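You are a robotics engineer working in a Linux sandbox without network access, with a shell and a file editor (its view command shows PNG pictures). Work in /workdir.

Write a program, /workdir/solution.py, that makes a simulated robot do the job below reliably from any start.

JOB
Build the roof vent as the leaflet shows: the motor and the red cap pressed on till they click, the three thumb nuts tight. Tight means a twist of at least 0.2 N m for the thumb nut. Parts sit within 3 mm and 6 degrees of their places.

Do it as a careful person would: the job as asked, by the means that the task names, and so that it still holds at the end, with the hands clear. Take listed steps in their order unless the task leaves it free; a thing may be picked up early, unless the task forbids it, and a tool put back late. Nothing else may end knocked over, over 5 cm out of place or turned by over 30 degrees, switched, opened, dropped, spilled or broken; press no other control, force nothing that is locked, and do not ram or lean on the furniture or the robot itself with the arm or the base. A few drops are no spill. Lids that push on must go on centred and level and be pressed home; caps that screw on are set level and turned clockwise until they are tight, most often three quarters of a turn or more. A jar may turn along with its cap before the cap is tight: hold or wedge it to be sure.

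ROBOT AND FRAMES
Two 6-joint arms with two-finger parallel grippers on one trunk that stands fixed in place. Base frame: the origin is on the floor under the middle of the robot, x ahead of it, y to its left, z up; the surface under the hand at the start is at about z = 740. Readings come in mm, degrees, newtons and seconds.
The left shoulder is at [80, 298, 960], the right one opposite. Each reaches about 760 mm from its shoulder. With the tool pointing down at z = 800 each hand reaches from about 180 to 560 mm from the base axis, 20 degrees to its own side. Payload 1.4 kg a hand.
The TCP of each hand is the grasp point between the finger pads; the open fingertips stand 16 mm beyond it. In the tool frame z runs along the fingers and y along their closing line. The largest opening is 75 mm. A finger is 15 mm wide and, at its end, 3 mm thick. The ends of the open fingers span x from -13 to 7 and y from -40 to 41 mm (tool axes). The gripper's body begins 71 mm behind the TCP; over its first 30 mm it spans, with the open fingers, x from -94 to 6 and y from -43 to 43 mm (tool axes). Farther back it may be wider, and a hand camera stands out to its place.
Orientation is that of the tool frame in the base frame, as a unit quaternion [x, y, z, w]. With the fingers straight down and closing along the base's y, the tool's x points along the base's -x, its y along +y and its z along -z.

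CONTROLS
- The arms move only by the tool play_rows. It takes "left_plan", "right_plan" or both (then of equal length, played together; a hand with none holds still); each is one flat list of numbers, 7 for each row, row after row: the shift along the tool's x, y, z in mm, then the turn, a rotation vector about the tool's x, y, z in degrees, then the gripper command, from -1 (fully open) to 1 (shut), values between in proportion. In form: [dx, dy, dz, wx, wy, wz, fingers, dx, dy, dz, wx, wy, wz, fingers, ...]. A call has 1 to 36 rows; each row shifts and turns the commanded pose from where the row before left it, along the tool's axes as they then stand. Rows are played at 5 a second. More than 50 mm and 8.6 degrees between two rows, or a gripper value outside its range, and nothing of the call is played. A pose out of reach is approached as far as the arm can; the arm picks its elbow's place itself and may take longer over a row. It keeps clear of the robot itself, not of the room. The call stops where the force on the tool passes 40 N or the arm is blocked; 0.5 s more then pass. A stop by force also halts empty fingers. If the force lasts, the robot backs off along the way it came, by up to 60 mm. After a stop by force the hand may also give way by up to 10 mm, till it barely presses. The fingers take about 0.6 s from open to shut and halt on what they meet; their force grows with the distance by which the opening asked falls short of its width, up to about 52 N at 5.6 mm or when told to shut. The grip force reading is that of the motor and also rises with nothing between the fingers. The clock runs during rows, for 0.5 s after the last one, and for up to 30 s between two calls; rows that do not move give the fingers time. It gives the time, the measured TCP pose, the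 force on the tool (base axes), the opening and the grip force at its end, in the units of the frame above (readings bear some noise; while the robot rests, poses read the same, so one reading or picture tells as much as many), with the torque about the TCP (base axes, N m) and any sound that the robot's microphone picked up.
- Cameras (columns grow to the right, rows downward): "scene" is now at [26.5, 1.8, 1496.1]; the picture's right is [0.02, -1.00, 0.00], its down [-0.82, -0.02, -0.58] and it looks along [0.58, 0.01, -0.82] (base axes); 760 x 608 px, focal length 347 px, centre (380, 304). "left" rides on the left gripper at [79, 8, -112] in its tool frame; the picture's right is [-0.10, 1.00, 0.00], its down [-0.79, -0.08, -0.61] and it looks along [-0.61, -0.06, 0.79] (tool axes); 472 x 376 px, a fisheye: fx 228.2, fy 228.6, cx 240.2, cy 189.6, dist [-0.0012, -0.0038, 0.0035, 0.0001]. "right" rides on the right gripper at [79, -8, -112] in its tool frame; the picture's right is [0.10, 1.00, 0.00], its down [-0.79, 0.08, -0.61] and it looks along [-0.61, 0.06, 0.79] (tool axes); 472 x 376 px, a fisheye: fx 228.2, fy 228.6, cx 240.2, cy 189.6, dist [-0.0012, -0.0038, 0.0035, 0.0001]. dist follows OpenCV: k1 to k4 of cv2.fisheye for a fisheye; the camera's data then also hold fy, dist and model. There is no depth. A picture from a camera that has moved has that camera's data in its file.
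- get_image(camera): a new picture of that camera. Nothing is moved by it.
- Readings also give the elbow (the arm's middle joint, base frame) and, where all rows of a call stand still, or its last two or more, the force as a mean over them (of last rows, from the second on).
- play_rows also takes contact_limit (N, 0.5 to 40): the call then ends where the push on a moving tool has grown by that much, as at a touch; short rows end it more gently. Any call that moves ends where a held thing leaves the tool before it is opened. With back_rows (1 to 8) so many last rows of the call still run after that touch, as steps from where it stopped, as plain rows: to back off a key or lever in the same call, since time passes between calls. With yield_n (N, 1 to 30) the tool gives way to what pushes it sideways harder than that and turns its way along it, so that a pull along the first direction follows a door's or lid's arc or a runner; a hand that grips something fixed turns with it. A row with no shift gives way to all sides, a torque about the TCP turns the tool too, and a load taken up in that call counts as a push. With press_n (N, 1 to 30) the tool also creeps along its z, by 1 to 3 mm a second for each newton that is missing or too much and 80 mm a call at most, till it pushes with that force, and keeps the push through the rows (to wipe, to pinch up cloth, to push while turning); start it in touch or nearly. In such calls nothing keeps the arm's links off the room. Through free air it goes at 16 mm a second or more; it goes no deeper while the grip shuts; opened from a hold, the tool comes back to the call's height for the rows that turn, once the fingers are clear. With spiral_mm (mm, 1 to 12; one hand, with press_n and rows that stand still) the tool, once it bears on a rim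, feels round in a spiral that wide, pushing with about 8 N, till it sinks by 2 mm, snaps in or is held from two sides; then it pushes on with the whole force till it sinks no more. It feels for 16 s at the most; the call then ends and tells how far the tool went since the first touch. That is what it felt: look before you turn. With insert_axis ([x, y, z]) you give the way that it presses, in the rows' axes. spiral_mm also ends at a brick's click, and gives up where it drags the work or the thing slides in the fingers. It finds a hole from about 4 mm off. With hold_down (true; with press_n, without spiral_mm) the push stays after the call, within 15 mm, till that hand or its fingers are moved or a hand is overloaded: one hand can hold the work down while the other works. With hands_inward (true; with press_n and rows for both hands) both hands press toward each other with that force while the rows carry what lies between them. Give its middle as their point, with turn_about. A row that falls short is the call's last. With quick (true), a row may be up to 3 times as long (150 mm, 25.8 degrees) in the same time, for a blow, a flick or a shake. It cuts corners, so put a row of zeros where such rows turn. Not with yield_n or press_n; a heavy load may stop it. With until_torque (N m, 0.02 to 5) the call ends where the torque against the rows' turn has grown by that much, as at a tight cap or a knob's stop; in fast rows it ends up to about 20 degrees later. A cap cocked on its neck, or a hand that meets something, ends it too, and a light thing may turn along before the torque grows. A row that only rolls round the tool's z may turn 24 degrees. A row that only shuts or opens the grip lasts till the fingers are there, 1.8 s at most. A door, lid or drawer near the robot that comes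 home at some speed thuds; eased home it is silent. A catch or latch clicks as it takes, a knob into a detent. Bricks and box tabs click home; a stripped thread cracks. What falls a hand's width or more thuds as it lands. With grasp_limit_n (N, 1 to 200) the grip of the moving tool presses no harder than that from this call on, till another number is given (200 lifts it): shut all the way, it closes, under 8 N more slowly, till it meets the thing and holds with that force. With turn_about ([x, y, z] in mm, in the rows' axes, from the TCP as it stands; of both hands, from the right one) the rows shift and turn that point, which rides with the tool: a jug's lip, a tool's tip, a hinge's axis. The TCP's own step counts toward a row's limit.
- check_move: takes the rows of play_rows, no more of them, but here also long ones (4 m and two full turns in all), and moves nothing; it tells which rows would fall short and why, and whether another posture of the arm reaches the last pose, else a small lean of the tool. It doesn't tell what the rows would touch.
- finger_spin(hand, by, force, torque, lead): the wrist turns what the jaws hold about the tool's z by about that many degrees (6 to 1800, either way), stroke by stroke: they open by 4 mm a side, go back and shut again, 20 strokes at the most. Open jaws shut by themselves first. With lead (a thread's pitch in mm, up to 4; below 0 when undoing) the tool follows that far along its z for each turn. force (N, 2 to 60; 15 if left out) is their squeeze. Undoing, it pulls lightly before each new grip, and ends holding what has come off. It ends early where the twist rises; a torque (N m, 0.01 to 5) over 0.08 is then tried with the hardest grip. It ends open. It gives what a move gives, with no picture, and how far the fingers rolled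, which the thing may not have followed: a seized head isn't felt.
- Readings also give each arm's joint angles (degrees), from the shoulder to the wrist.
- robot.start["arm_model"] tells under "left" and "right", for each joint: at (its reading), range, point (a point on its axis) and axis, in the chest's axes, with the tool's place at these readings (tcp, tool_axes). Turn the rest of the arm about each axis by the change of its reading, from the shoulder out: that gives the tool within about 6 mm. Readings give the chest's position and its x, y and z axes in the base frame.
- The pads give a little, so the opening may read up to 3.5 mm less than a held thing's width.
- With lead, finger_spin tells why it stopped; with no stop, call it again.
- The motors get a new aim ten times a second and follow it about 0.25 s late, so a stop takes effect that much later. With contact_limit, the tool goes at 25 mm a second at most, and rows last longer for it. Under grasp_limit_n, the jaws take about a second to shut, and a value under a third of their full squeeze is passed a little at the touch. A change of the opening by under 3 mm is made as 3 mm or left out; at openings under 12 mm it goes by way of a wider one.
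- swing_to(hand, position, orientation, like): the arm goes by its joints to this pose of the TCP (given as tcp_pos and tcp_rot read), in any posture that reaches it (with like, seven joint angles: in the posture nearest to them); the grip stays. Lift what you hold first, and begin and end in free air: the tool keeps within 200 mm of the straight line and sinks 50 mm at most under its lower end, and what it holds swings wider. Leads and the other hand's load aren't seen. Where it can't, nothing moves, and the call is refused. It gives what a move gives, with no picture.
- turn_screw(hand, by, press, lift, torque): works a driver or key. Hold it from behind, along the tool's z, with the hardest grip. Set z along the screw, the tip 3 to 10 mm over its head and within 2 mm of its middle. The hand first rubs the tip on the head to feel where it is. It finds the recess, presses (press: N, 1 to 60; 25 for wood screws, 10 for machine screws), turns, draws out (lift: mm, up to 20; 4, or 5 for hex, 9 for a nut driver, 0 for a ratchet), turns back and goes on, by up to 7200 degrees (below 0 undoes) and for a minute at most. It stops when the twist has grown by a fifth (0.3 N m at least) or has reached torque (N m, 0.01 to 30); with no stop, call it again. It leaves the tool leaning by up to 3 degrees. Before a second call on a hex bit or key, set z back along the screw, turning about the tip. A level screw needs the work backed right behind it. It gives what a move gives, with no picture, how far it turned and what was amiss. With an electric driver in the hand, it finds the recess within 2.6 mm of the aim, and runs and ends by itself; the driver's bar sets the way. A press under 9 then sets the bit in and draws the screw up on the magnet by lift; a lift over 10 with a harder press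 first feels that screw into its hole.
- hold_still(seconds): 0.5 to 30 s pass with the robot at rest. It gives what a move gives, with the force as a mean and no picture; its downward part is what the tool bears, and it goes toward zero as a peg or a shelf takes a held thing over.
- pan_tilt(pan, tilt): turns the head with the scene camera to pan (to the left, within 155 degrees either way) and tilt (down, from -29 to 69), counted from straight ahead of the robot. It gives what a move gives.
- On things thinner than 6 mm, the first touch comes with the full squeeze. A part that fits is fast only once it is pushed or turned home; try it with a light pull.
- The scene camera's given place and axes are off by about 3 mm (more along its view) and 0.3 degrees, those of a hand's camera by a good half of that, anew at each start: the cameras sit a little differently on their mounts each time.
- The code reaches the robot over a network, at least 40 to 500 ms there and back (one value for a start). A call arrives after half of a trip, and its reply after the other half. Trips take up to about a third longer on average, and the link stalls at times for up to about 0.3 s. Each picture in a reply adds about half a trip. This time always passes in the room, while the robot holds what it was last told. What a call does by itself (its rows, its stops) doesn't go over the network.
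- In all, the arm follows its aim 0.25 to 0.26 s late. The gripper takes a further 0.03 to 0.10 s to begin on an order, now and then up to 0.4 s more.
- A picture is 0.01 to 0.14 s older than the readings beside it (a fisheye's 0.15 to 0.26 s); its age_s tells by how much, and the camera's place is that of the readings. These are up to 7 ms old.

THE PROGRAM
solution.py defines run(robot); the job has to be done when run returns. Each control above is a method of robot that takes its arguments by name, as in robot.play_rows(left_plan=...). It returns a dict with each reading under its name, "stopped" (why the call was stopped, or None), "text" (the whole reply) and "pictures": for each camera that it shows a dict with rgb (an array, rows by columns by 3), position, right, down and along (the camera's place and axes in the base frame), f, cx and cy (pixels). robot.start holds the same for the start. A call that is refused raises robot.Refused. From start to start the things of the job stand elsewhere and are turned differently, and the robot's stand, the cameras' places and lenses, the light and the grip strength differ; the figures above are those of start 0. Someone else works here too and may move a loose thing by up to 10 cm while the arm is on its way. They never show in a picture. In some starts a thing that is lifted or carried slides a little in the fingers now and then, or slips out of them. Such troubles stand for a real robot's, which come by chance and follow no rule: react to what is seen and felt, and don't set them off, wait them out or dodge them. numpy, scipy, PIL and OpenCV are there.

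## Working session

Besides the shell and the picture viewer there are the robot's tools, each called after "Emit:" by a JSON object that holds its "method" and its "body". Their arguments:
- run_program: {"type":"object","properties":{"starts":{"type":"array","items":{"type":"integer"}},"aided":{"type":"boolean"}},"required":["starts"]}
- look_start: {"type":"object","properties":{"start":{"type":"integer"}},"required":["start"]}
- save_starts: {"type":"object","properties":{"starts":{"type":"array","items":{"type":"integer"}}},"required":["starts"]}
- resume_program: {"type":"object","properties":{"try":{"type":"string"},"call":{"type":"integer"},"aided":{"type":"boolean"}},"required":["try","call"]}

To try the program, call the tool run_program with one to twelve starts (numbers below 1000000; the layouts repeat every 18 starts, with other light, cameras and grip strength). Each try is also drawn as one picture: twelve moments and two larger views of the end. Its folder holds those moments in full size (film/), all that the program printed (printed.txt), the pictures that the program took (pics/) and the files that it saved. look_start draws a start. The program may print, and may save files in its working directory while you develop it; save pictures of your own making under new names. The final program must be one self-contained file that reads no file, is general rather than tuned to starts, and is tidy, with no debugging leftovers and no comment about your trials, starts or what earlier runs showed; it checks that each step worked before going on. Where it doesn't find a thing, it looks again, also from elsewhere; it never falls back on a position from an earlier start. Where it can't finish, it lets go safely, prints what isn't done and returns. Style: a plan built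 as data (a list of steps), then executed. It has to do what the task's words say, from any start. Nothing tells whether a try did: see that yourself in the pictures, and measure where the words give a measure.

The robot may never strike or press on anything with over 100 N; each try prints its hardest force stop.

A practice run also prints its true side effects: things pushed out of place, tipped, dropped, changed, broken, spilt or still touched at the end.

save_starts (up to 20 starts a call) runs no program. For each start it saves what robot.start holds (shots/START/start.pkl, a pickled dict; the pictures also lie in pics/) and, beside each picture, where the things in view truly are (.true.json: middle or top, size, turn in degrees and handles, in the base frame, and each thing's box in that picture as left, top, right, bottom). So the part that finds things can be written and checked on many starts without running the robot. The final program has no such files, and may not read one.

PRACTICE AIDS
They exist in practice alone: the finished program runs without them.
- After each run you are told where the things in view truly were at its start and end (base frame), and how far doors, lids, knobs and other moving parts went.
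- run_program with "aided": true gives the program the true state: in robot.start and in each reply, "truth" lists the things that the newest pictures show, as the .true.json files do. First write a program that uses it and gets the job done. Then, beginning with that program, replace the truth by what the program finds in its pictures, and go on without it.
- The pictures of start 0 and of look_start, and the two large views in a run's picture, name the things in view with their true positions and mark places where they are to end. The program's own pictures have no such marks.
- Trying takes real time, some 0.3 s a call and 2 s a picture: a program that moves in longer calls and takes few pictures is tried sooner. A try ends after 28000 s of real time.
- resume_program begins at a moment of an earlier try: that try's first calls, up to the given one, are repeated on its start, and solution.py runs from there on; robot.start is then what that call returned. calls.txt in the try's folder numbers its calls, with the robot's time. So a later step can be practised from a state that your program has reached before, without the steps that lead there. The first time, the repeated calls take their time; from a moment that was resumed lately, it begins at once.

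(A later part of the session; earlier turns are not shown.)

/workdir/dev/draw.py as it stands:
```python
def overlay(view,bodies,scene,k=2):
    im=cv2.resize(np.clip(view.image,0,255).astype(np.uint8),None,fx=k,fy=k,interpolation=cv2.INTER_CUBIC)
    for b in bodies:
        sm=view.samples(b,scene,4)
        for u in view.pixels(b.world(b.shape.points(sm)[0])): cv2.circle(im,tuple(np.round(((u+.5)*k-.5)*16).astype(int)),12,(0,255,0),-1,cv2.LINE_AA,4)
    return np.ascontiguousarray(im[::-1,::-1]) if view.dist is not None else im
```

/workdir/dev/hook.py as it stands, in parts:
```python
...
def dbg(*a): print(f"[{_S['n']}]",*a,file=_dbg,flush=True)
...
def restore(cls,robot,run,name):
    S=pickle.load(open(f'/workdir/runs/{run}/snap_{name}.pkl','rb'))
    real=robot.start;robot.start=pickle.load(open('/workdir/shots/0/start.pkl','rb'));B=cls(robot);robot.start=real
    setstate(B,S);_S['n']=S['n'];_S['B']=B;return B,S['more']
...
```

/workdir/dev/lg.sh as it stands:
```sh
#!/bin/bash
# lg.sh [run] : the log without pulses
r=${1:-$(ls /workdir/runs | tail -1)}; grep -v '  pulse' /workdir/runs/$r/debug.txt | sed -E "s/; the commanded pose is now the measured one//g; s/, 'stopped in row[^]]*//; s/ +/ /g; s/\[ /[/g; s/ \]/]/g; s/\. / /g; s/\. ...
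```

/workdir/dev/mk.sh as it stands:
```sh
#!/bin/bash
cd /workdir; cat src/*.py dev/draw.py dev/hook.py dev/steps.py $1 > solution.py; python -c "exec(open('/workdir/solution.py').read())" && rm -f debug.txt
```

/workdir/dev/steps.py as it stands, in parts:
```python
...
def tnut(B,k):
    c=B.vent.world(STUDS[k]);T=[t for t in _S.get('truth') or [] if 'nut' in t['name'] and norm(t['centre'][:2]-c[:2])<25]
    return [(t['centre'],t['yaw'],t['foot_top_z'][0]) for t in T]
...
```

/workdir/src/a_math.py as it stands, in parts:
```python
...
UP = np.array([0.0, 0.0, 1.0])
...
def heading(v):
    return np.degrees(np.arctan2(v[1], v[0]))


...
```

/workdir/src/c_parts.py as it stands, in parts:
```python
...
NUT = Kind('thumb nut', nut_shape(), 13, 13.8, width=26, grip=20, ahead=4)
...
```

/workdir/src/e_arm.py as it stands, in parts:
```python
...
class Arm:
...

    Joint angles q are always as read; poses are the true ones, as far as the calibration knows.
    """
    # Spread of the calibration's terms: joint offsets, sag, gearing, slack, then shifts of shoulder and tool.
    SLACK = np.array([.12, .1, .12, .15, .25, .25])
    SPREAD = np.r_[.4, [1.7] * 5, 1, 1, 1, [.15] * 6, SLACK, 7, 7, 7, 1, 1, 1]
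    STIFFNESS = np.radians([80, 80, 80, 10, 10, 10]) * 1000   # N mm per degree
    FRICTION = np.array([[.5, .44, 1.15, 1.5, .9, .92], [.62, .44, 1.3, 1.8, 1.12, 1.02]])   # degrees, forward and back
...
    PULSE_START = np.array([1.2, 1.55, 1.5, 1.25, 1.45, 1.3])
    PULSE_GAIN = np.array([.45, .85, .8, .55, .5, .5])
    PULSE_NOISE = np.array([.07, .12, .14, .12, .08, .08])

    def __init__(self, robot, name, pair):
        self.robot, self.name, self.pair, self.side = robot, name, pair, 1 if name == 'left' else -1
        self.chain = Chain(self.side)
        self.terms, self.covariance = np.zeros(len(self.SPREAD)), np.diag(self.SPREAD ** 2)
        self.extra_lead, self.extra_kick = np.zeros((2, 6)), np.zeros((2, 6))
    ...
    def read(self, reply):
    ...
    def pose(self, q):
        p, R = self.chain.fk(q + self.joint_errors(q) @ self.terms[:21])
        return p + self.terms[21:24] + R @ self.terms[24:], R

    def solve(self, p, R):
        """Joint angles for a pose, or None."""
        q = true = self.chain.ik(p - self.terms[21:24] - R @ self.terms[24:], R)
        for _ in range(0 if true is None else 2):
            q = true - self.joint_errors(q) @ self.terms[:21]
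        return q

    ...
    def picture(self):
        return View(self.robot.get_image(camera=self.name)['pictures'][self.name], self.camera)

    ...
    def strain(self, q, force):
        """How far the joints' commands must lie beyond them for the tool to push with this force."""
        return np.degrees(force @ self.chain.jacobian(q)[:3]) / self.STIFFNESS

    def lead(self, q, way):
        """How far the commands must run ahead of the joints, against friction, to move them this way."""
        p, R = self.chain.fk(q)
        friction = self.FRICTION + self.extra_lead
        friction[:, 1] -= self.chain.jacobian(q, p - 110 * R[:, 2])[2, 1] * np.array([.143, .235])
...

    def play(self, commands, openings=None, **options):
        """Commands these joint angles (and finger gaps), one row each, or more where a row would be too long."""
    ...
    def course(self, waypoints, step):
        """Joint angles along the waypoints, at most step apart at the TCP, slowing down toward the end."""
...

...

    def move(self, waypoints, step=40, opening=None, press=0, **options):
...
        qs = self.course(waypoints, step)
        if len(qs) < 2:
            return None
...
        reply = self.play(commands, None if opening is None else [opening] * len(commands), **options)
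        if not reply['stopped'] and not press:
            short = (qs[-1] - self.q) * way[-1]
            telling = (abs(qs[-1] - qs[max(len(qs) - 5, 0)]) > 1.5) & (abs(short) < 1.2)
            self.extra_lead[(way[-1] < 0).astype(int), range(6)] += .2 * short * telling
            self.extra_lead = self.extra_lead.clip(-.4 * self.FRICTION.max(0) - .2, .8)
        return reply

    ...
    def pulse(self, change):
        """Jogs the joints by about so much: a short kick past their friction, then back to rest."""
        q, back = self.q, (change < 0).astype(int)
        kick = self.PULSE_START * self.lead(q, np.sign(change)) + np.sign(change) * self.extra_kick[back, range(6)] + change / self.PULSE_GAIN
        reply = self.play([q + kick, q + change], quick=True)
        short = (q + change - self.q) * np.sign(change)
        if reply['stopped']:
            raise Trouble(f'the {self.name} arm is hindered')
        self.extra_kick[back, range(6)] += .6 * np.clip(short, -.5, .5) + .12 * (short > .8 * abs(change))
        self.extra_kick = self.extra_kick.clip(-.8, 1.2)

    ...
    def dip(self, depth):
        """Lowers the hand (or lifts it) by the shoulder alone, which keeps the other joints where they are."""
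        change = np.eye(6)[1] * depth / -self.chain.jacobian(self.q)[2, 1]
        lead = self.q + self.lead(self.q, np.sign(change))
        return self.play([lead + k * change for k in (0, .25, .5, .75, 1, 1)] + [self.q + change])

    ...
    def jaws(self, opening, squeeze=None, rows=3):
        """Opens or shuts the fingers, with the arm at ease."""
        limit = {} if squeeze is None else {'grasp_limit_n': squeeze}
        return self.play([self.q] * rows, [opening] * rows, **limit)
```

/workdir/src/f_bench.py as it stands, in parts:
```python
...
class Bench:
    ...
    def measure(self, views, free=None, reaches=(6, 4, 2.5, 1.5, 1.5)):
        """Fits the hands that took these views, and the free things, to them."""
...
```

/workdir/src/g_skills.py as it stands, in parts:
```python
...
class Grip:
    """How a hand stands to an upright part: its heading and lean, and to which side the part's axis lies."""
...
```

```bash
cd /workdir && dev/lg.sh | grep -E 'STROKE|NUT|!!|END|rror' | cut -c1-160
```

```text
[304] NUT z 115.8 [([541.0, 67.0, 863.0], -151.0, 856.0)]
[307] STROKE gap 26.2 grip 13.3 T [0.07 0.09 0.09] W [-10.34 1.8 -2.14 -0.91 -2.32 1.38] eq [0.1 -0.4 0.5 -0.3 -0.4 -0.5] z 134.8 t 617.5
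[310] NUT z 115.5 [([540.0, 67.0, 863.0], 90.0, 855.0)]
[312] STROKE gap 26.2 grip 12.6 T [0.01 0.07 0.08] W [4.09 -0.69 1.23 0.38 0.96 -0.79] eq [0.1 0 -0.3 0.3 -0.4 -0.5] z 135.7 t 633.3
[315] NUT z 115.2 [([540.0, 67.0, 863.0], -28.0, 855.0)]
[318] STROKE gap 26.2 grip 13.0 T [0.02 0.05 0.05] W [6.35 -1.11 1.81 0.59 1.46 -1.11] eq [0.1 0.1 -0.4 0.4 -0.3 -0.6] z 134.4 t 650.4
[321] NUT z 114.9 [([540.0, 67.0, 862.0], -145.0, 855.0)]
[323] STROKE gap 25.6 grip 10.1 T [0.03 0.02 0.07] W [-4.36 0.83 -0.8 -0.38 -0.95 0.46] eq [0.1 -0.2 0.2 -0 -0.4 -0.7] z 135.4 t 666.0
[326] NUT z 114.4 [([540.0, 67.0, 862.0], 105.0, 854.0)]
[328] STROKE gap 25.6 grip 13.8 T [0.02 -0.02 0.1] W [-4.51 0.81 -0.71 -0.4 -0.99 0.5] eq [0.1 -0.2 0.2 -0.1 -0.4 -0.7] z 134.2 t 682.0
[331] NUT z 114.1 [([540.0, 67.0, 862.0], -13.0, 854.0)]
[333] STROKE gap 25.6 grip 13.4 T [0.03 0.05 0.1] W [-0.33 -0.08 0.15 -0.03 -0.06 -0.07] eq [0.1 -0.1 -0 -0.1 -0.4 -0.4] z 133.9 t 697.8
[336] NUT z 113.8 [([540.0, 67.0, 861.0], -132.0, 854.0)]
[338] STROKE gap 25.6 grip 13.5 T [0.02 0.06 0.05] W [0.14 -0.04 0.64 0.09 0.09 -0.18] eq [0.1 -0.2 -0.1 0.3 -0.2 -0.4] z 133.7 t 713.6
[341] NUT z 113.4 [([540.0, 67.0, 861.0], 110.0, 853.0)]
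[344] STROKE gap 25.8 grip 13.5 T [0.05 0.07 0.09] W [10.61 -1.32 2.93 0.9 2.46 -1.8] eq [0 0.1 -0.6 0.8 -0.5 -0.6] z 132.4 t 730.6
[347] NUT z 113.2 [([540.0, 67.0, 861.0], -10.0, 853.0)]
[350] STROKE gap 25.8 grip 12.7 T [0.09 0.04 0.06] W [4.94 -0.54 1.57 0.43 1.17 -0.91] eq [0 0 -0.3 0.5 -0.4 -0.5] z 132.2 t 747.8
[353] NUT z 112.8 [([540.0, 67.0, 860.0], -130.0, 853.0)]
[356] STROKE gap 25.6 grip 11.6 T [0.04 0.05 0.06] W [11.75 -1.47 3.19 1 2.73 -1.94] eq [-0.1 0.2 -0.7 0.9 -0.4 -0.5] z 132.1 t 765.1
[359] NUT z 112.4 [([540.0, 67.0, 860.0], 110.0, 852.0)]
[362] STROKE gap 25.8 grip 12.3 T [0.04 -0.02 0.08] W [5.2 -0.42 1.41 0.31 1.24 -0.9] eq [-0.1 0.1 -0.3 0.4 -0.8 -0.4] z 131.1 t 782.2
[365] NUT z 112.1 [([540.0, 67.0, 860.0], -9.0, 852.0)]
[368] STROKE gap 25.8 grip 11.9 T [0.04 0.01 0.08] W [9.88 -1.39 2.7 0.86 2.29 -1.64] eq [0 0.1 -0.6 0.7 -0.3 -0.5] z 130.9 t 799.1
[371] NUT z 111.9 [([540.0, 67.0, 859.0], -129.0, 852.0)]
[374] STROKE gap 25.8 grip 12.7 T [0.02 0.02 0.08] W [26.1 -3.89 6.27 2.22 5.98 -4.07] eq [-0.1 0.6 -1.4 1.5 -0.6 -0.4] z 130.9 t 816.8
[377] NUT z 111.5 [([540.0, 67.0, 859.0], 112.0, 851.0)]
[380] STROKE gap 25.8 grip 11.9 T [0.07 -0.03 0.07] W [7.05 -0.74 1.64 0.44 1.62 -1.17] eq [-0.1 0.2 -0.4 0.3 -0.8 -0.4] z 131.2 t 833.7
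[383] NUT z 111.2 [([540.0, 67.0, 859.0], -8.0, 851.0)]
[386] STROKE gap 25.8 grip 11.6 T [0.04 0.01 0.1] W [18.82 -2.91 4.45 1.53 4.3 -2.92] eq [-0 0.4 -1 0.9 -0.8 -0.5] z 130.7 t 850.7
[389] NUT z 110.9 [([540.0, 67.0, 858.0], -129.0, 851.0)]
[392] STROKE gap 25.6 grip 13.7 T [0.06 0.02 0.09] W [14.28 -1.68 3.42 1.09 3.28 -2.33] eq [-0.1 0.3 -0.8 0.9 -0.8 -0.5] z 130.0 t 867.3
[395] NUT z 110.6 [([540.0, 67.0, 858.0], 111.0, 850.0)]
[398] STROKE gap 25.8 grip 14.3 T [0.08 0 0.06] W [19.43 -3.09 4.66 1.63 4.44 -2.99] eq [-0 0.4 -1.1 1 -0.6 -0.2] z 129.7 t 884.7
[401] NUT z 110.1 [([540.0, 67.0, 858.0], -7.0, 850.0)]
[404] !! stopped in row 23 (left hand): the held thing left the tool ['stopped in row 23 (left hand): the held thing left the tool']
[404] STROKE gap 0.0 grip 0.0 T [-0.01 0.04 -0.03] W [-32.76 3.56 -4.66 -2.29 -7.15 5.37] eq [-0.5 0.7 -0.6 1.6 1.8 0] z 138.3 t 902.9
[407] NUT z 110.0 [([540.0, 67.0, 857.0], -89.0, 850.0)]
[409] STROKE gap 26.0 grip 15.0 T [0.04 0.02 0.17] W [12.04 -1.96 3 1.11 2.71 -2.02] eq [0.1 0.2 -0.7 0.6 -0.2 -0.6] z 128.1 t 918.7
[412] NUT z 110.0 [([540.0, 67.0, 857.0], -97.0, 850.0)]
[414] !! stopped in row 23 (left hand): the held thing left the tool ['stopped in row 23 (left hand): the held thing left the tool']
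[414] STROKE gap 0.0 grip 0.1 T [-0.02 0.01 0.01] W [-36.42 3.52 -5.3 -2.54 -7.84 6.32] eq [-0.4 -0.2 1.1 -0.2 2.8 0.3] z 136.6 t 935.4
[417] NUT z 109.9 [([540.0, 67.0, 857.0], -101.0, 850.0)]
[420] STROKE gap 25.6 grip 12.7 T [0 0.02 0.19] W [12.45 -1.64 3.17 1.19 2.79 -2.2] eq [0.1 0.2 -0.8 0.9 0.1 -0.6] z 128.7 t 952.6
[423] NUT z 109.8 [([540.0, 67.0, 857.0], -102.0, 850.0)]
[426] STROKE gap 25.6 grip 14.0 T [-0.01 0.04 0.21] W [15.56 -2.12 3.87 1.48 3.52 -2.71] eq [0.1 0.3 -0.9 1.2 0.1 -0.9] z 128.7 t 969.6
[429] NUT z 109.9 [([540.0, 67.0, 857.0], -102.0, 850.0)]
[432] STROKE gap 25.6 grip 12.5 T [-0.01 0.06 0.17] W [9.5 -1.09 2.43 0.86 2.16 -1.72] eq [0 0.2 -0.6 0.7 -0.2 -0.7] z 128.7 t 986.5
[435] NUT z 109.9 [([540.0, 67.0, 857.0], -102.0, 850.0)]
[437] !! stopped in row 16 (left hand): the held thing left the tool ['stopped in row 16 (left hand): the held thing left the tool']
[437] STROKE gap 0.0 grip 0.0 T [0.02 -0.02 0] W [-25.65 4.1 -2.77 -2.17 -5.47 3.38] eq [-2.1 12 -22.6 28.8 -8.4 -26.4] z 137.9 t 1002.1
[440] NUT z 110.0 [([540.0, 67.0, 857.0], -103.0, 850.0)]
[442] !! stopped in row 17 (left hand): the held thing left the tool ['stopped in row 17 (left hand): the held thing left the tool']
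[442] STROKE gap 0.0 grip 0.1 T [-0.01 0 0.04] W [-27.77 4.08 -3.34 -2.34 -5.96 3.88] eq [-1.5 10.8 -20.3 25.7 -5.8 -22.4] z 138.3 t 1017.2
[445] NUT z 109.9 [([540.0, 67.0, 857.0], -103.0, 850.0)]
[447] !! stopped in row 21 (left hand): the held thing left the tool ['stopped in row 21 (left hand): the held thing left the tool']
[447] STROKE gap 0.0 grip 0.0 T [-0.04 0 0.03] W [-38.01 3.91 -6.39 -2.87 -8.29 6.41] eq [-0.4 1.4 -1.7 2.7 1.5 -2.4] z 139.5 t 1033.2
[447] END robot t 1033.2 real 811 cpu 21
```

```bash
cd /workdir && ls runs | tail -3 && for r in runs/012_start*; do tail -1 $r/debug.txt; stat -c '%y %n' $r/debug.txt $r/film.png | cut -c12-19,36-; done; python - <<'E'
p='src/e_arm.py';s=open(p).read()
s=s.replace("    PULSE_START =","    DRAG = np.array([0, 0, 0, .44, .44, .44])   # rows by which the wrist trails the arm\n    PULSE_START =")
a=s.index("    def move(self");b=s.index("        reply = self.play(commands, None")
s=s[:a]+'''    def chase(self, qs, press=0):
        """Commands that take the joints from the first of these angles through the others, a row each."""
        steps = np.diff(qs, axis=0)
        way = np.sign(steps) * (np.ptp(qs, axis=0) > .25)
        speeds = (np.vstack([0 * steps[:1], steps]) + np.vstack([steps, 0 * steps[:1]])) / 2
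        return [q + self.lead(q, w) + self.DRAG * speed + self.strain(q, -press * UP)
                for q, w, speed in zip(qs, [.8 * way[0], *way], speeds)] + [qs[-1] + self.lead(qs[-1], way[-1])]

    def move(self, waypoints, step=40, opening=None, press=0, **options):
        """Goes through joint waypoints, and learns from where it ends how far the commands must lead."""
        qs = self.course(waypoints, step)
        if len(qs) < 2:
            return None
        way, commands = np.sign(np.diff(qs, axis=0)), self.chase(qs, press) + [qs[-1]]
'''+s[b:]
s=s.replace("return np.sign(way) * np.where(way > 0, *friction)","return np.clip(way, -1, 1) * np.where(way > 0, *friction)")
s=s.replace("self.lead(q, change)","self.lead(q, np.sign(change))").replace("self.lead(self.q, change)","self.lead(self.q, np.sign(change))")
open(p,'w').write(s)
E
cat >> dev/steps.py <<'E'
def cycle(B,A,foot,az0,az1,lean,shut,wide=38,rate=7.5,press=1):
    def path(a,b):
        n=int(abs(a-b)/rate)+1;t=np.r_[0,(np.arange(n)+.5)/n,1]
        return np.array([A.solve(*Grip(a+(b-a)*k,lean).pose(NUT,foot)) for k in t])
    back=path(heading(A.hand.R[:,1])-90,az0);back=A.chase(back)+[back[-1]];on=A.chase(path(az0,az1),press)
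    r=A.play([A.q]+back+[back[-1]]+on,[wide]*(1+len(back))+[shut]*(1+len(on)))
    dbg('CYCLE rows',len(back)+len(on)+2,'gap',A.gap,'grip',r['left_grip_force'],'T',A.torque,'F',A.force.round(0),'az',round(heading(A.hand.R[:,1])-90-az1,1),'z',(A.hand.p-foot)[2].round(1),'t',r['t'])
E
cat > dev/x5.py <<'E'
@guarded
def run(robot):
    B,_=restore(Fitter,robot,'021_start0','s10');L,R=B.arms
    m=B.parts['nut 0'];L.jaws(38,200)
    def look(): B.measure([L.picture()],{m:(.01,.01,.7,.01,.01,.01)});dbg('NUT z',m.p[2].round(1),tnut(B,1))
    for i in range(10):
        cycle(B,L,m.pose()[0],25,-70,45,23);look()
    for shut in (22,20,0):
        cycle(B,L,m.pose()[0],-10,-40,45,shut,rate=4);look()
E
dev/mk.sh dev/x5.py; grep 'SNAP s10' runs/021_start0/debug.txt
```

```text
019_start0
020_start0
021_start0
[126] END robot t 203.9 real 192 cpu 2
19:01:31 runs/012_start0/debug.txt
00:00:00 runs/012_start0/film.png
[126] END robot t 187.4 real 182 cpu 1
19:01:22 runs/012_start1/debug.txt
00:00:00 runs/012_start1/film.png
[126] END robot t 200.7 real 193 cpu 2
19:01:33 runs/012_start2/debug.txt
00:00:00 runs/012_start2/film.png
[126] END robot t 205.2 real 196 cpu 2
19:01:37 runs/012_start4/debug.txt
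00:00:00 runs/012_start4/film.png
[362] SNAP s10 t 782.2
```

Emit:
{"method": "resume_program", "body": {"try": "021_start0", "call": 362, "aided": true}}

```text
start 0: the program ran to its end; ended at 911 s after 37 calls; force stops 0; side effects: vent nut2 is still touched; picture: runs/022_start0/film.png
truly, at the start (base frame, mm): fan wheel middle [627.0, 190.0, 752.0], turned -73.0 degrees; fly screen middle [667.0, 397.0, 764.0], turned -61.0 degrees; vent dome middle [559.0, -236.0, 768.0], turned -93.0 degrees; spacer sleeve middle [479.0, 293.0, 777.0], turned -80.0 degrees; spacer sleeve middle [488.0, 244.0, 777.0], turned -80.0 degrees; spacer sleeve middle [496.0, 195.0, 777.0], turned -80.0 degrees; fan motor middle [467.0, 344.0, 786.0], turned -80.0 degrees; shaft cap middle [411.0, 334.0, 761.0], turned -80.0 degrees; thumb nut middle [424.0, 284.0, 759.0], turned -80.0 degrees; thumb nut middle [432.0, 235.0, 759.0], turned -80.0 degrees; thumb nut middle [441.0, 185.0, 759.0], turned -80.0 degrees; parts board middle [456.0, 264.0, 752.0], turned -80.0 degrees
truly, at the end (base frame, mm): fly screen middle [581.0, 0.0, 820.0], turned -115.0 degrees; vent dome middle [579.0, 1.0, 854.0], turned -90.0 degrees; spacer sleeve middle [540.0, -67.0, 821.0], turned -116.0 degrees; spacer sleeve middle [541.0, 67.0, 821.0], turned -127.0 degrees; thumb nut middle [425.0, 284.0, 759.0], turned -81.0 degrees; thumb nut middle [433.0, 234.0, 759.0], turned -80.0 degrees; thumb nut middle [540.0, 67.0, 857.0], turned -119.0 degrees; parts board middle [456.0, 264.0, 752.0], turned -81.0 degrees; leaflet middle [864.0, -22.0, 873.0], turned -77.0 degrees
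```

```bash
cd /workdir && dev/lg.sh | grep -E 'CYCLE|NUT|!!|END|rror' | cut -c1-160
```

```text
[365] CYCLE rows 38 gap 25.6 grip 24.6 T [-0.03 -0.15 0.06] F [-6 2 0] az 0.5 z 18.9 t 793.5
[366] NUT z 112.2 [([541.0, 67.0, 859.0], -109.0, 852.0)]
[368] CYCLE rows 35 gap 25.4 grip 20.7 T [0.04 -0.1 0.09] F [-4 0 0] az -0.1 z 18.8 t 803.8
[369] NUT z 112.0 [([541.0, 67.0, 859.0], 156.0, 852.0)]
[371] CYCLE rows 35 gap 25.4 grip 23.7 T [0.01 -0.22 0.09] F [-6 0 1] az -0.0 z 18.3 t 814.3
[372] NUT z 111.7 [([541.0, 67.0, 859.0], 62.0, 851.0)]
[374] CYCLE rows 35 gap 25.6 grip 23.6 T [0.02 -0.1 0.1] F [-5 1 -0] az 0.3 z 17.6 t 824.9
[375] NUT z 111.5 [([541.0, 67.0, 859.0], -29.0, 851.0)]
[377] CYCLE rows 35 gap 25.8 grip 24.5 T [0.04 -0.16 0.02] F [-4 0 1] az -0.4 z 18.7 t 835.3
[378] NUT z 111.2 [([541.0, 67.0, 858.0], -124.0, 851.0)]
[380] CYCLE rows 35 gap 26.0 grip 28.9 T [0.01 -0.18 0.09] F [-5 1 -0] az -0.2 z 17.5 t 845.8
[381] NUT z 110.9 [([541.0, 67.0, 858.0], 142.0, 851.0)]
[383] CYCLE rows 35 gap 26.0 grip 25.0 T [0.01 -0.17 0.07] F [-6 0 0] az -0.5 z 17.4 t 856.3
[384] NUT z 110.7 [([541.0, 67.0, 858.0], 45.0, 850.0)]
[386] CYCLE rows 35 gap 25.6 grip 24.6 T [-0.02 -0.18 0.09] F [-6 1 0] az -0.4 z 18.0 t 866.8
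[387] NUT z 110.6 [([541.0, 67.0, 857.0], -52.0, 850.0)]
[389] CYCLE rows 35 gap 25.8 grip 25.6 T [0.05 -0.13 0.28] F [-5 0 -0] az 0.8 z 17.6 t 877.4
[390] NUT z 110.6 [([540.0, 67.0, 857.0], -105.0, 850.0)]
[392] CYCLE rows 35 gap 25.8 grip 25.5 T [-0.02 -0.14 0.14] F [-6 1 0] az 0.2 z 18.0 t 887.5
[393] NUT z 110.5 [([540.0, 67.0, 857.0], -106.0, 850.0)]
[394] CYCLE rows 32 gap 25.4 grip 29.4 T [0.03 -0.02 0.53] F [-5 0 1] az 1.7 z 17.6 t 895.8
[395] NUT z 110.5 [([540.0, 67.0, 857.0], -110.0, 850.0)]
[396] CYCLE rows 25 gap 25.2 grip 49.2 T [0.06 -0.05 0.31] F [-4 0 -1] az 1.2 z 18.4 t 903.4
[397] NUT z 110.6 [([540.0, 67.0, 857.0], -115.0, 850.0)]
[398] CYCLE rows 25 gap 25.4 grip 51.9 T [-0.13 -0.02 0.12] F [-4 1 -1] az 0.2 z 19.4 t 910.3
[399] NUT z 110.8 [([540.0, 67.0, 857.0], -119.0, 850.0)]
[399] END robot t 910.3 real 303 cpu 7
```

```bash
cd /workdir && ls -la . src dev runs && wc -l src/*.py dev/*.py
```

```text
.:
total 508
drwxr-xr-x  9 agent agent   4096 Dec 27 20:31 .
drwxr-xr-x 22 root  root    4096 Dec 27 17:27 ..
drwxr-xr-x  2 agent agent   4096 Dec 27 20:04 dev
-rw-r--r--  1 agent agent 391057 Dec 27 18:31 fixes.pkl
-rw-r--r--  1 agent agent    531 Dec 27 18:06 g.pkl
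-rw-r--r--  1 agent agent   1681 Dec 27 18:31 g2.pkl
drwxr-xr-x  2 agent agent   4096 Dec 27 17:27 pics
drwxr-xr-x 34 agent agent   4096 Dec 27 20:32 runs
drwxr-xr-x 20 agent agent   4096 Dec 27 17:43 shots
-rw-r--r--  1 agent agent  64415 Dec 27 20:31 solution.py
drwxr-xr-x  2 agent agent   4096 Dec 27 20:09 src
drwxr-xr-x  3 agent agent   4096 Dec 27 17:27 start0
drwxr-xr-x  2 agent agent   4096 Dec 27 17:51 v
-rw-r--r--  1 agent agent  14384 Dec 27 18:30 views.pkl

dev:
total 216
drwxr-xr-x 2 agent agent 4096 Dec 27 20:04 .
drwxr-xr-x 9 agent agent 4096 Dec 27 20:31 ..
-rw-r--r-- 1 agent agent  130 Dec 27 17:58 all.py
-rw-r--r-- 1 agent agent 2493 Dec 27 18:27 am.py
-rw-r--r-- 1 agent agent 2227 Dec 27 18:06 ba.py
-rw-r--r-- 1 agent agent 4217 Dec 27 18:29 ba2.py
-rw-r--r-- 1 agent agent 1784 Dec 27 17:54 base0.py
-rw-r--r-- 1 agent agent 1286 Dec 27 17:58 cam.py
-rw-r--r-- 1 agent agent  338 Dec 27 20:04 cr.py
-rw-r--r-- 1 agent agent  432 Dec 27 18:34 draw.py
-rw-r--r-- 1 agent agent  572 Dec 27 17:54 e1.py
-rw-r--r-- 1 agent agent 1457 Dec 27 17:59 e2.py
-rw-r--r-- 1 agent agent 1035 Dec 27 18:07 e3.py
-rw-r--r-- 1 agent agent  970 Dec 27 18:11 e4.py
-rw-r--r-- 1 agent agent 6933 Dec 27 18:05 fit0.py
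-rw-r--r-- 1 agent agent  870 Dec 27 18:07 fr.py
-rw-r--r-- 1 agent agent 1107 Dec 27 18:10 fr2.py
-rw-r--r-- 1 agent agent  631 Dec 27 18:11 fr3.py
-rw-r--r-- 1 agent agent  469 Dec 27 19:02 fr4.py
-rw-r--r-- 1 agent agent  315 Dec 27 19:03 fr5.py
-rw-r--r-- 1 agent agent 5115 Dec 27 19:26 hook.py
-rw-r--r-- 1 agent agent 2286 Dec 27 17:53 kin.py
-rw-r--r-- 1 agent agent 1584 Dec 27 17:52 kin0.py
-rwxr-xr-x 1 agent agent  279 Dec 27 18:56 lg.sh
-rw-r--r-- 1 agent agent  265 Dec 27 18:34 lib.py
-rwxr-xr-x 1 agent agent  166 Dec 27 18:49 mk.sh
-rw-r--r-- 1 agent agent  696 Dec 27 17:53 reach.py
-rw-r--r-- 1 agent agent  820 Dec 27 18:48 rf.py
-rw-r--r-- 1 agent agent  368 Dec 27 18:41 sh.py
-rw-r--r-- 1 agent agent 4170 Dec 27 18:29 shapes0.py
-rw-r--r-- 1 agent agent 4773 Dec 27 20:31 steps.py
-rw-r--r-- 1 agent agent  394 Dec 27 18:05 t1.py
-rw-r--r-- 1 agent agent  639 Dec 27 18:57 t10.py
-rw-r--r-- 1 agent agent  692 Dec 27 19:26 t12.py
-rw-r--r-- 1 agent agent 1025 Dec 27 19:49 t13.py
-rw-r--r-- 1 agent agent 1069 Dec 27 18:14 t2.py
-rw-r--r-- 1 agent agent 1280 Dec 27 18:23 t3.py
-rw-r--r-- 1 agent agent 1632 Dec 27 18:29 t4.py
-rw-r--r-- 1 agent agent  598 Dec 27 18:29 t5.py
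-rw-r--r-- 1 agent agent  835 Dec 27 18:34 t6.py
-rw-r--r-- 1 agent agent  149 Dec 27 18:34 t7.py
-rw-r--r-- 1 agent agent  394 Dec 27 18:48 t8.py
-rw-r--r-- 1 agent agent  738 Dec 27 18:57 t9.py
-rw-r--r-- 1 agent agent 1802 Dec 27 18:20 util.py
-rw-r--r-- 1 agent agent  636 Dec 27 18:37 x1.py
-rw-r--r-- 1 agent agent  171 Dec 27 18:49 x2.py
-rw-r--r-- 1 agent agent  944 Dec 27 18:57 x3.py
-rw-r--r-- 1 agent agent  104 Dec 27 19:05 x4.py
-rw-r--r-- 1 agent agent  395 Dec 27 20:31 x5.py

runs:
total 136
drwxr-xr-x 34 agent agent 4096 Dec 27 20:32 .
drwxr-xr-x  9 agent agent 4096 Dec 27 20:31 ..
drwxr-xr-x  4 agent agent 4096 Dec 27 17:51 002_start0
drwxr-xr-x  3 agent agent 4096 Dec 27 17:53 003_start13
drwxr-xr-x  4 agent agent 4096 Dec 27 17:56 004_start0
drwxr-xr-x  4 agent agent 4096 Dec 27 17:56 004_start1
drwxr-xr-x  4 agent agent 4096 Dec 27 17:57 004_start2
drwxr-xr-x  4 agent agent 4096 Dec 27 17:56 004_start3
drwxr-xr-x  4 agent agent 4096 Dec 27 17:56 004_start4
drwxr-xr-x  4 agent agent 4096 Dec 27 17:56 004_start5
drwxr-xr-x  4 agent agent 4096 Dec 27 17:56 004_start6
drwxr-xr-x  4 agent agent 4096 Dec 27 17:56 004_start7
drwxr-xr-x  4 agent agent 4096 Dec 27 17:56 004_start8
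drwxr-xr-x  4 agent agent 4096 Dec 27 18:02 005_start0
drwxr-xr-x  4 agent agent 4096 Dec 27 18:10 006_start3
drwxr-xr-x  4 agent agent 4096 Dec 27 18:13 007_start3
drwxr-xr-x  4 agent agent 4096 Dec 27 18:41 008_start0
drwxr-xr-x  4 agent agent 4096 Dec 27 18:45 009_start0
drwxr-xr-x  4 agent agent 4096 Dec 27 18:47 010_start0
drwxr-xr-x  4 agent agent 4096 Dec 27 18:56 011_start0
drwxr-xr-x  4 agent agent 4096 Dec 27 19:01 012_start0
drwxr-xr-x  4 agent agent 4096 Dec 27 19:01 012_start1
drwxr-xr-x  4 agent agent 4096 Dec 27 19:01 012_start2
drwxr-xr-x  4 agent agent 4096 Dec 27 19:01 012_start4
drwxr-xr-x  4 agent agent 4096 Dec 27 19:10 013_start0
drwxr-xr-x  4 agent agent 4096 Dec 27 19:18 014_start0
drwxr-xr-x  4 agent agent 4096 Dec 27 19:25 015_start0
drwxr-xr-x  4 agent agent 4096 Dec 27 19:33 016_start0
drwxr-xr-x  4 agent agent 4096 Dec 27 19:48 017_start0
drwxr-xr-x  4 agent agent 4096 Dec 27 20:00 018_start0
drwxr-xr-x  4 agent agent 4096 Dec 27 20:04 019_start0
drwxr-xr-x  4 agent agent 4096 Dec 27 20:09 020_start0
drwxr-xr-x  4 agent agent 4096 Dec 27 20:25 021_start0
drwxr-xr-x  4 agent agent 4096 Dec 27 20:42 022_start0

src:
total 76
drwxr-xr-x 2 agent agent  4096 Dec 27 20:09 .
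drwxr-xr-x 9 agent agent  4096 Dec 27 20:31 ..
-rw-r--r-- 1 agent agent  4295 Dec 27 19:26 a_math.py
-rw-r--r-- 1 agent agent  7116 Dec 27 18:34 b_shape.py
-rw-r--r-- 1 agent agent  5182 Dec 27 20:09 c_parts.py
-rw-r--r-- 1 agent agent  9696 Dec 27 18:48 d_vision.py
-rw-r--r-- 1 agent agent 13049 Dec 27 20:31 e_arm.py
-rw-r--r-- 1 agent agent  7803 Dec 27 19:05 f_bench.py
-rw-r--r-- 1 agent agent  6559 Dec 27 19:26 g_skills.py
   120 src/a_math.py
   150 src/b_shape.py
   109 src/c_parts.py
   187 src/d_vision.py
   239 src/e_arm.py
   144 src/f_bench.py
   128 src/g_skills.py
     3 dev/all.py
    44 dev/am.py
    41 dev/ba.py
    63 dev/ba2.py
    39 dev/base0.py
    25 dev/cam.py
     6 dev/cr.py
     6 dev/draw.py
    14 dev/e1.py
    28 dev/e2.py
    23 dev/e3.py
    22 dev/e4.py
   122 dev/fit0.py
    13 dev/fr.py
    14 dev/fr2.py
     9 dev/fr3.py
    13 dev/fr4.py
     8 dev/fr5.py
    78 dev/hook.py
    49 dev/kin.py
    25 dev/kin0.py
     5 dev/lib.py
    12 dev/reach.py
    12 dev/rf.py
     7 dev/sh.py
    46 dev/shapes0.py
    70 dev/steps.py
     6 dev/t1.py
    11 dev/t10.py
     9 dev/t12.py
    18 dev/t13.py
    19 dev/t2.py
    19 dev/t3.py
    27 dev/t4.py
     7 dev/t5.py
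    13 dev/t6.py
     2 dev/t7.py
     8 dev/t8.py
    16 dev/t9.py
    29 dev/util.py
    18 dev/x1.py
     5 dev/x2.py
    15 dev/x3.py
     4 dev/x4.py
     9 dev/x5.py
  2109 total
```

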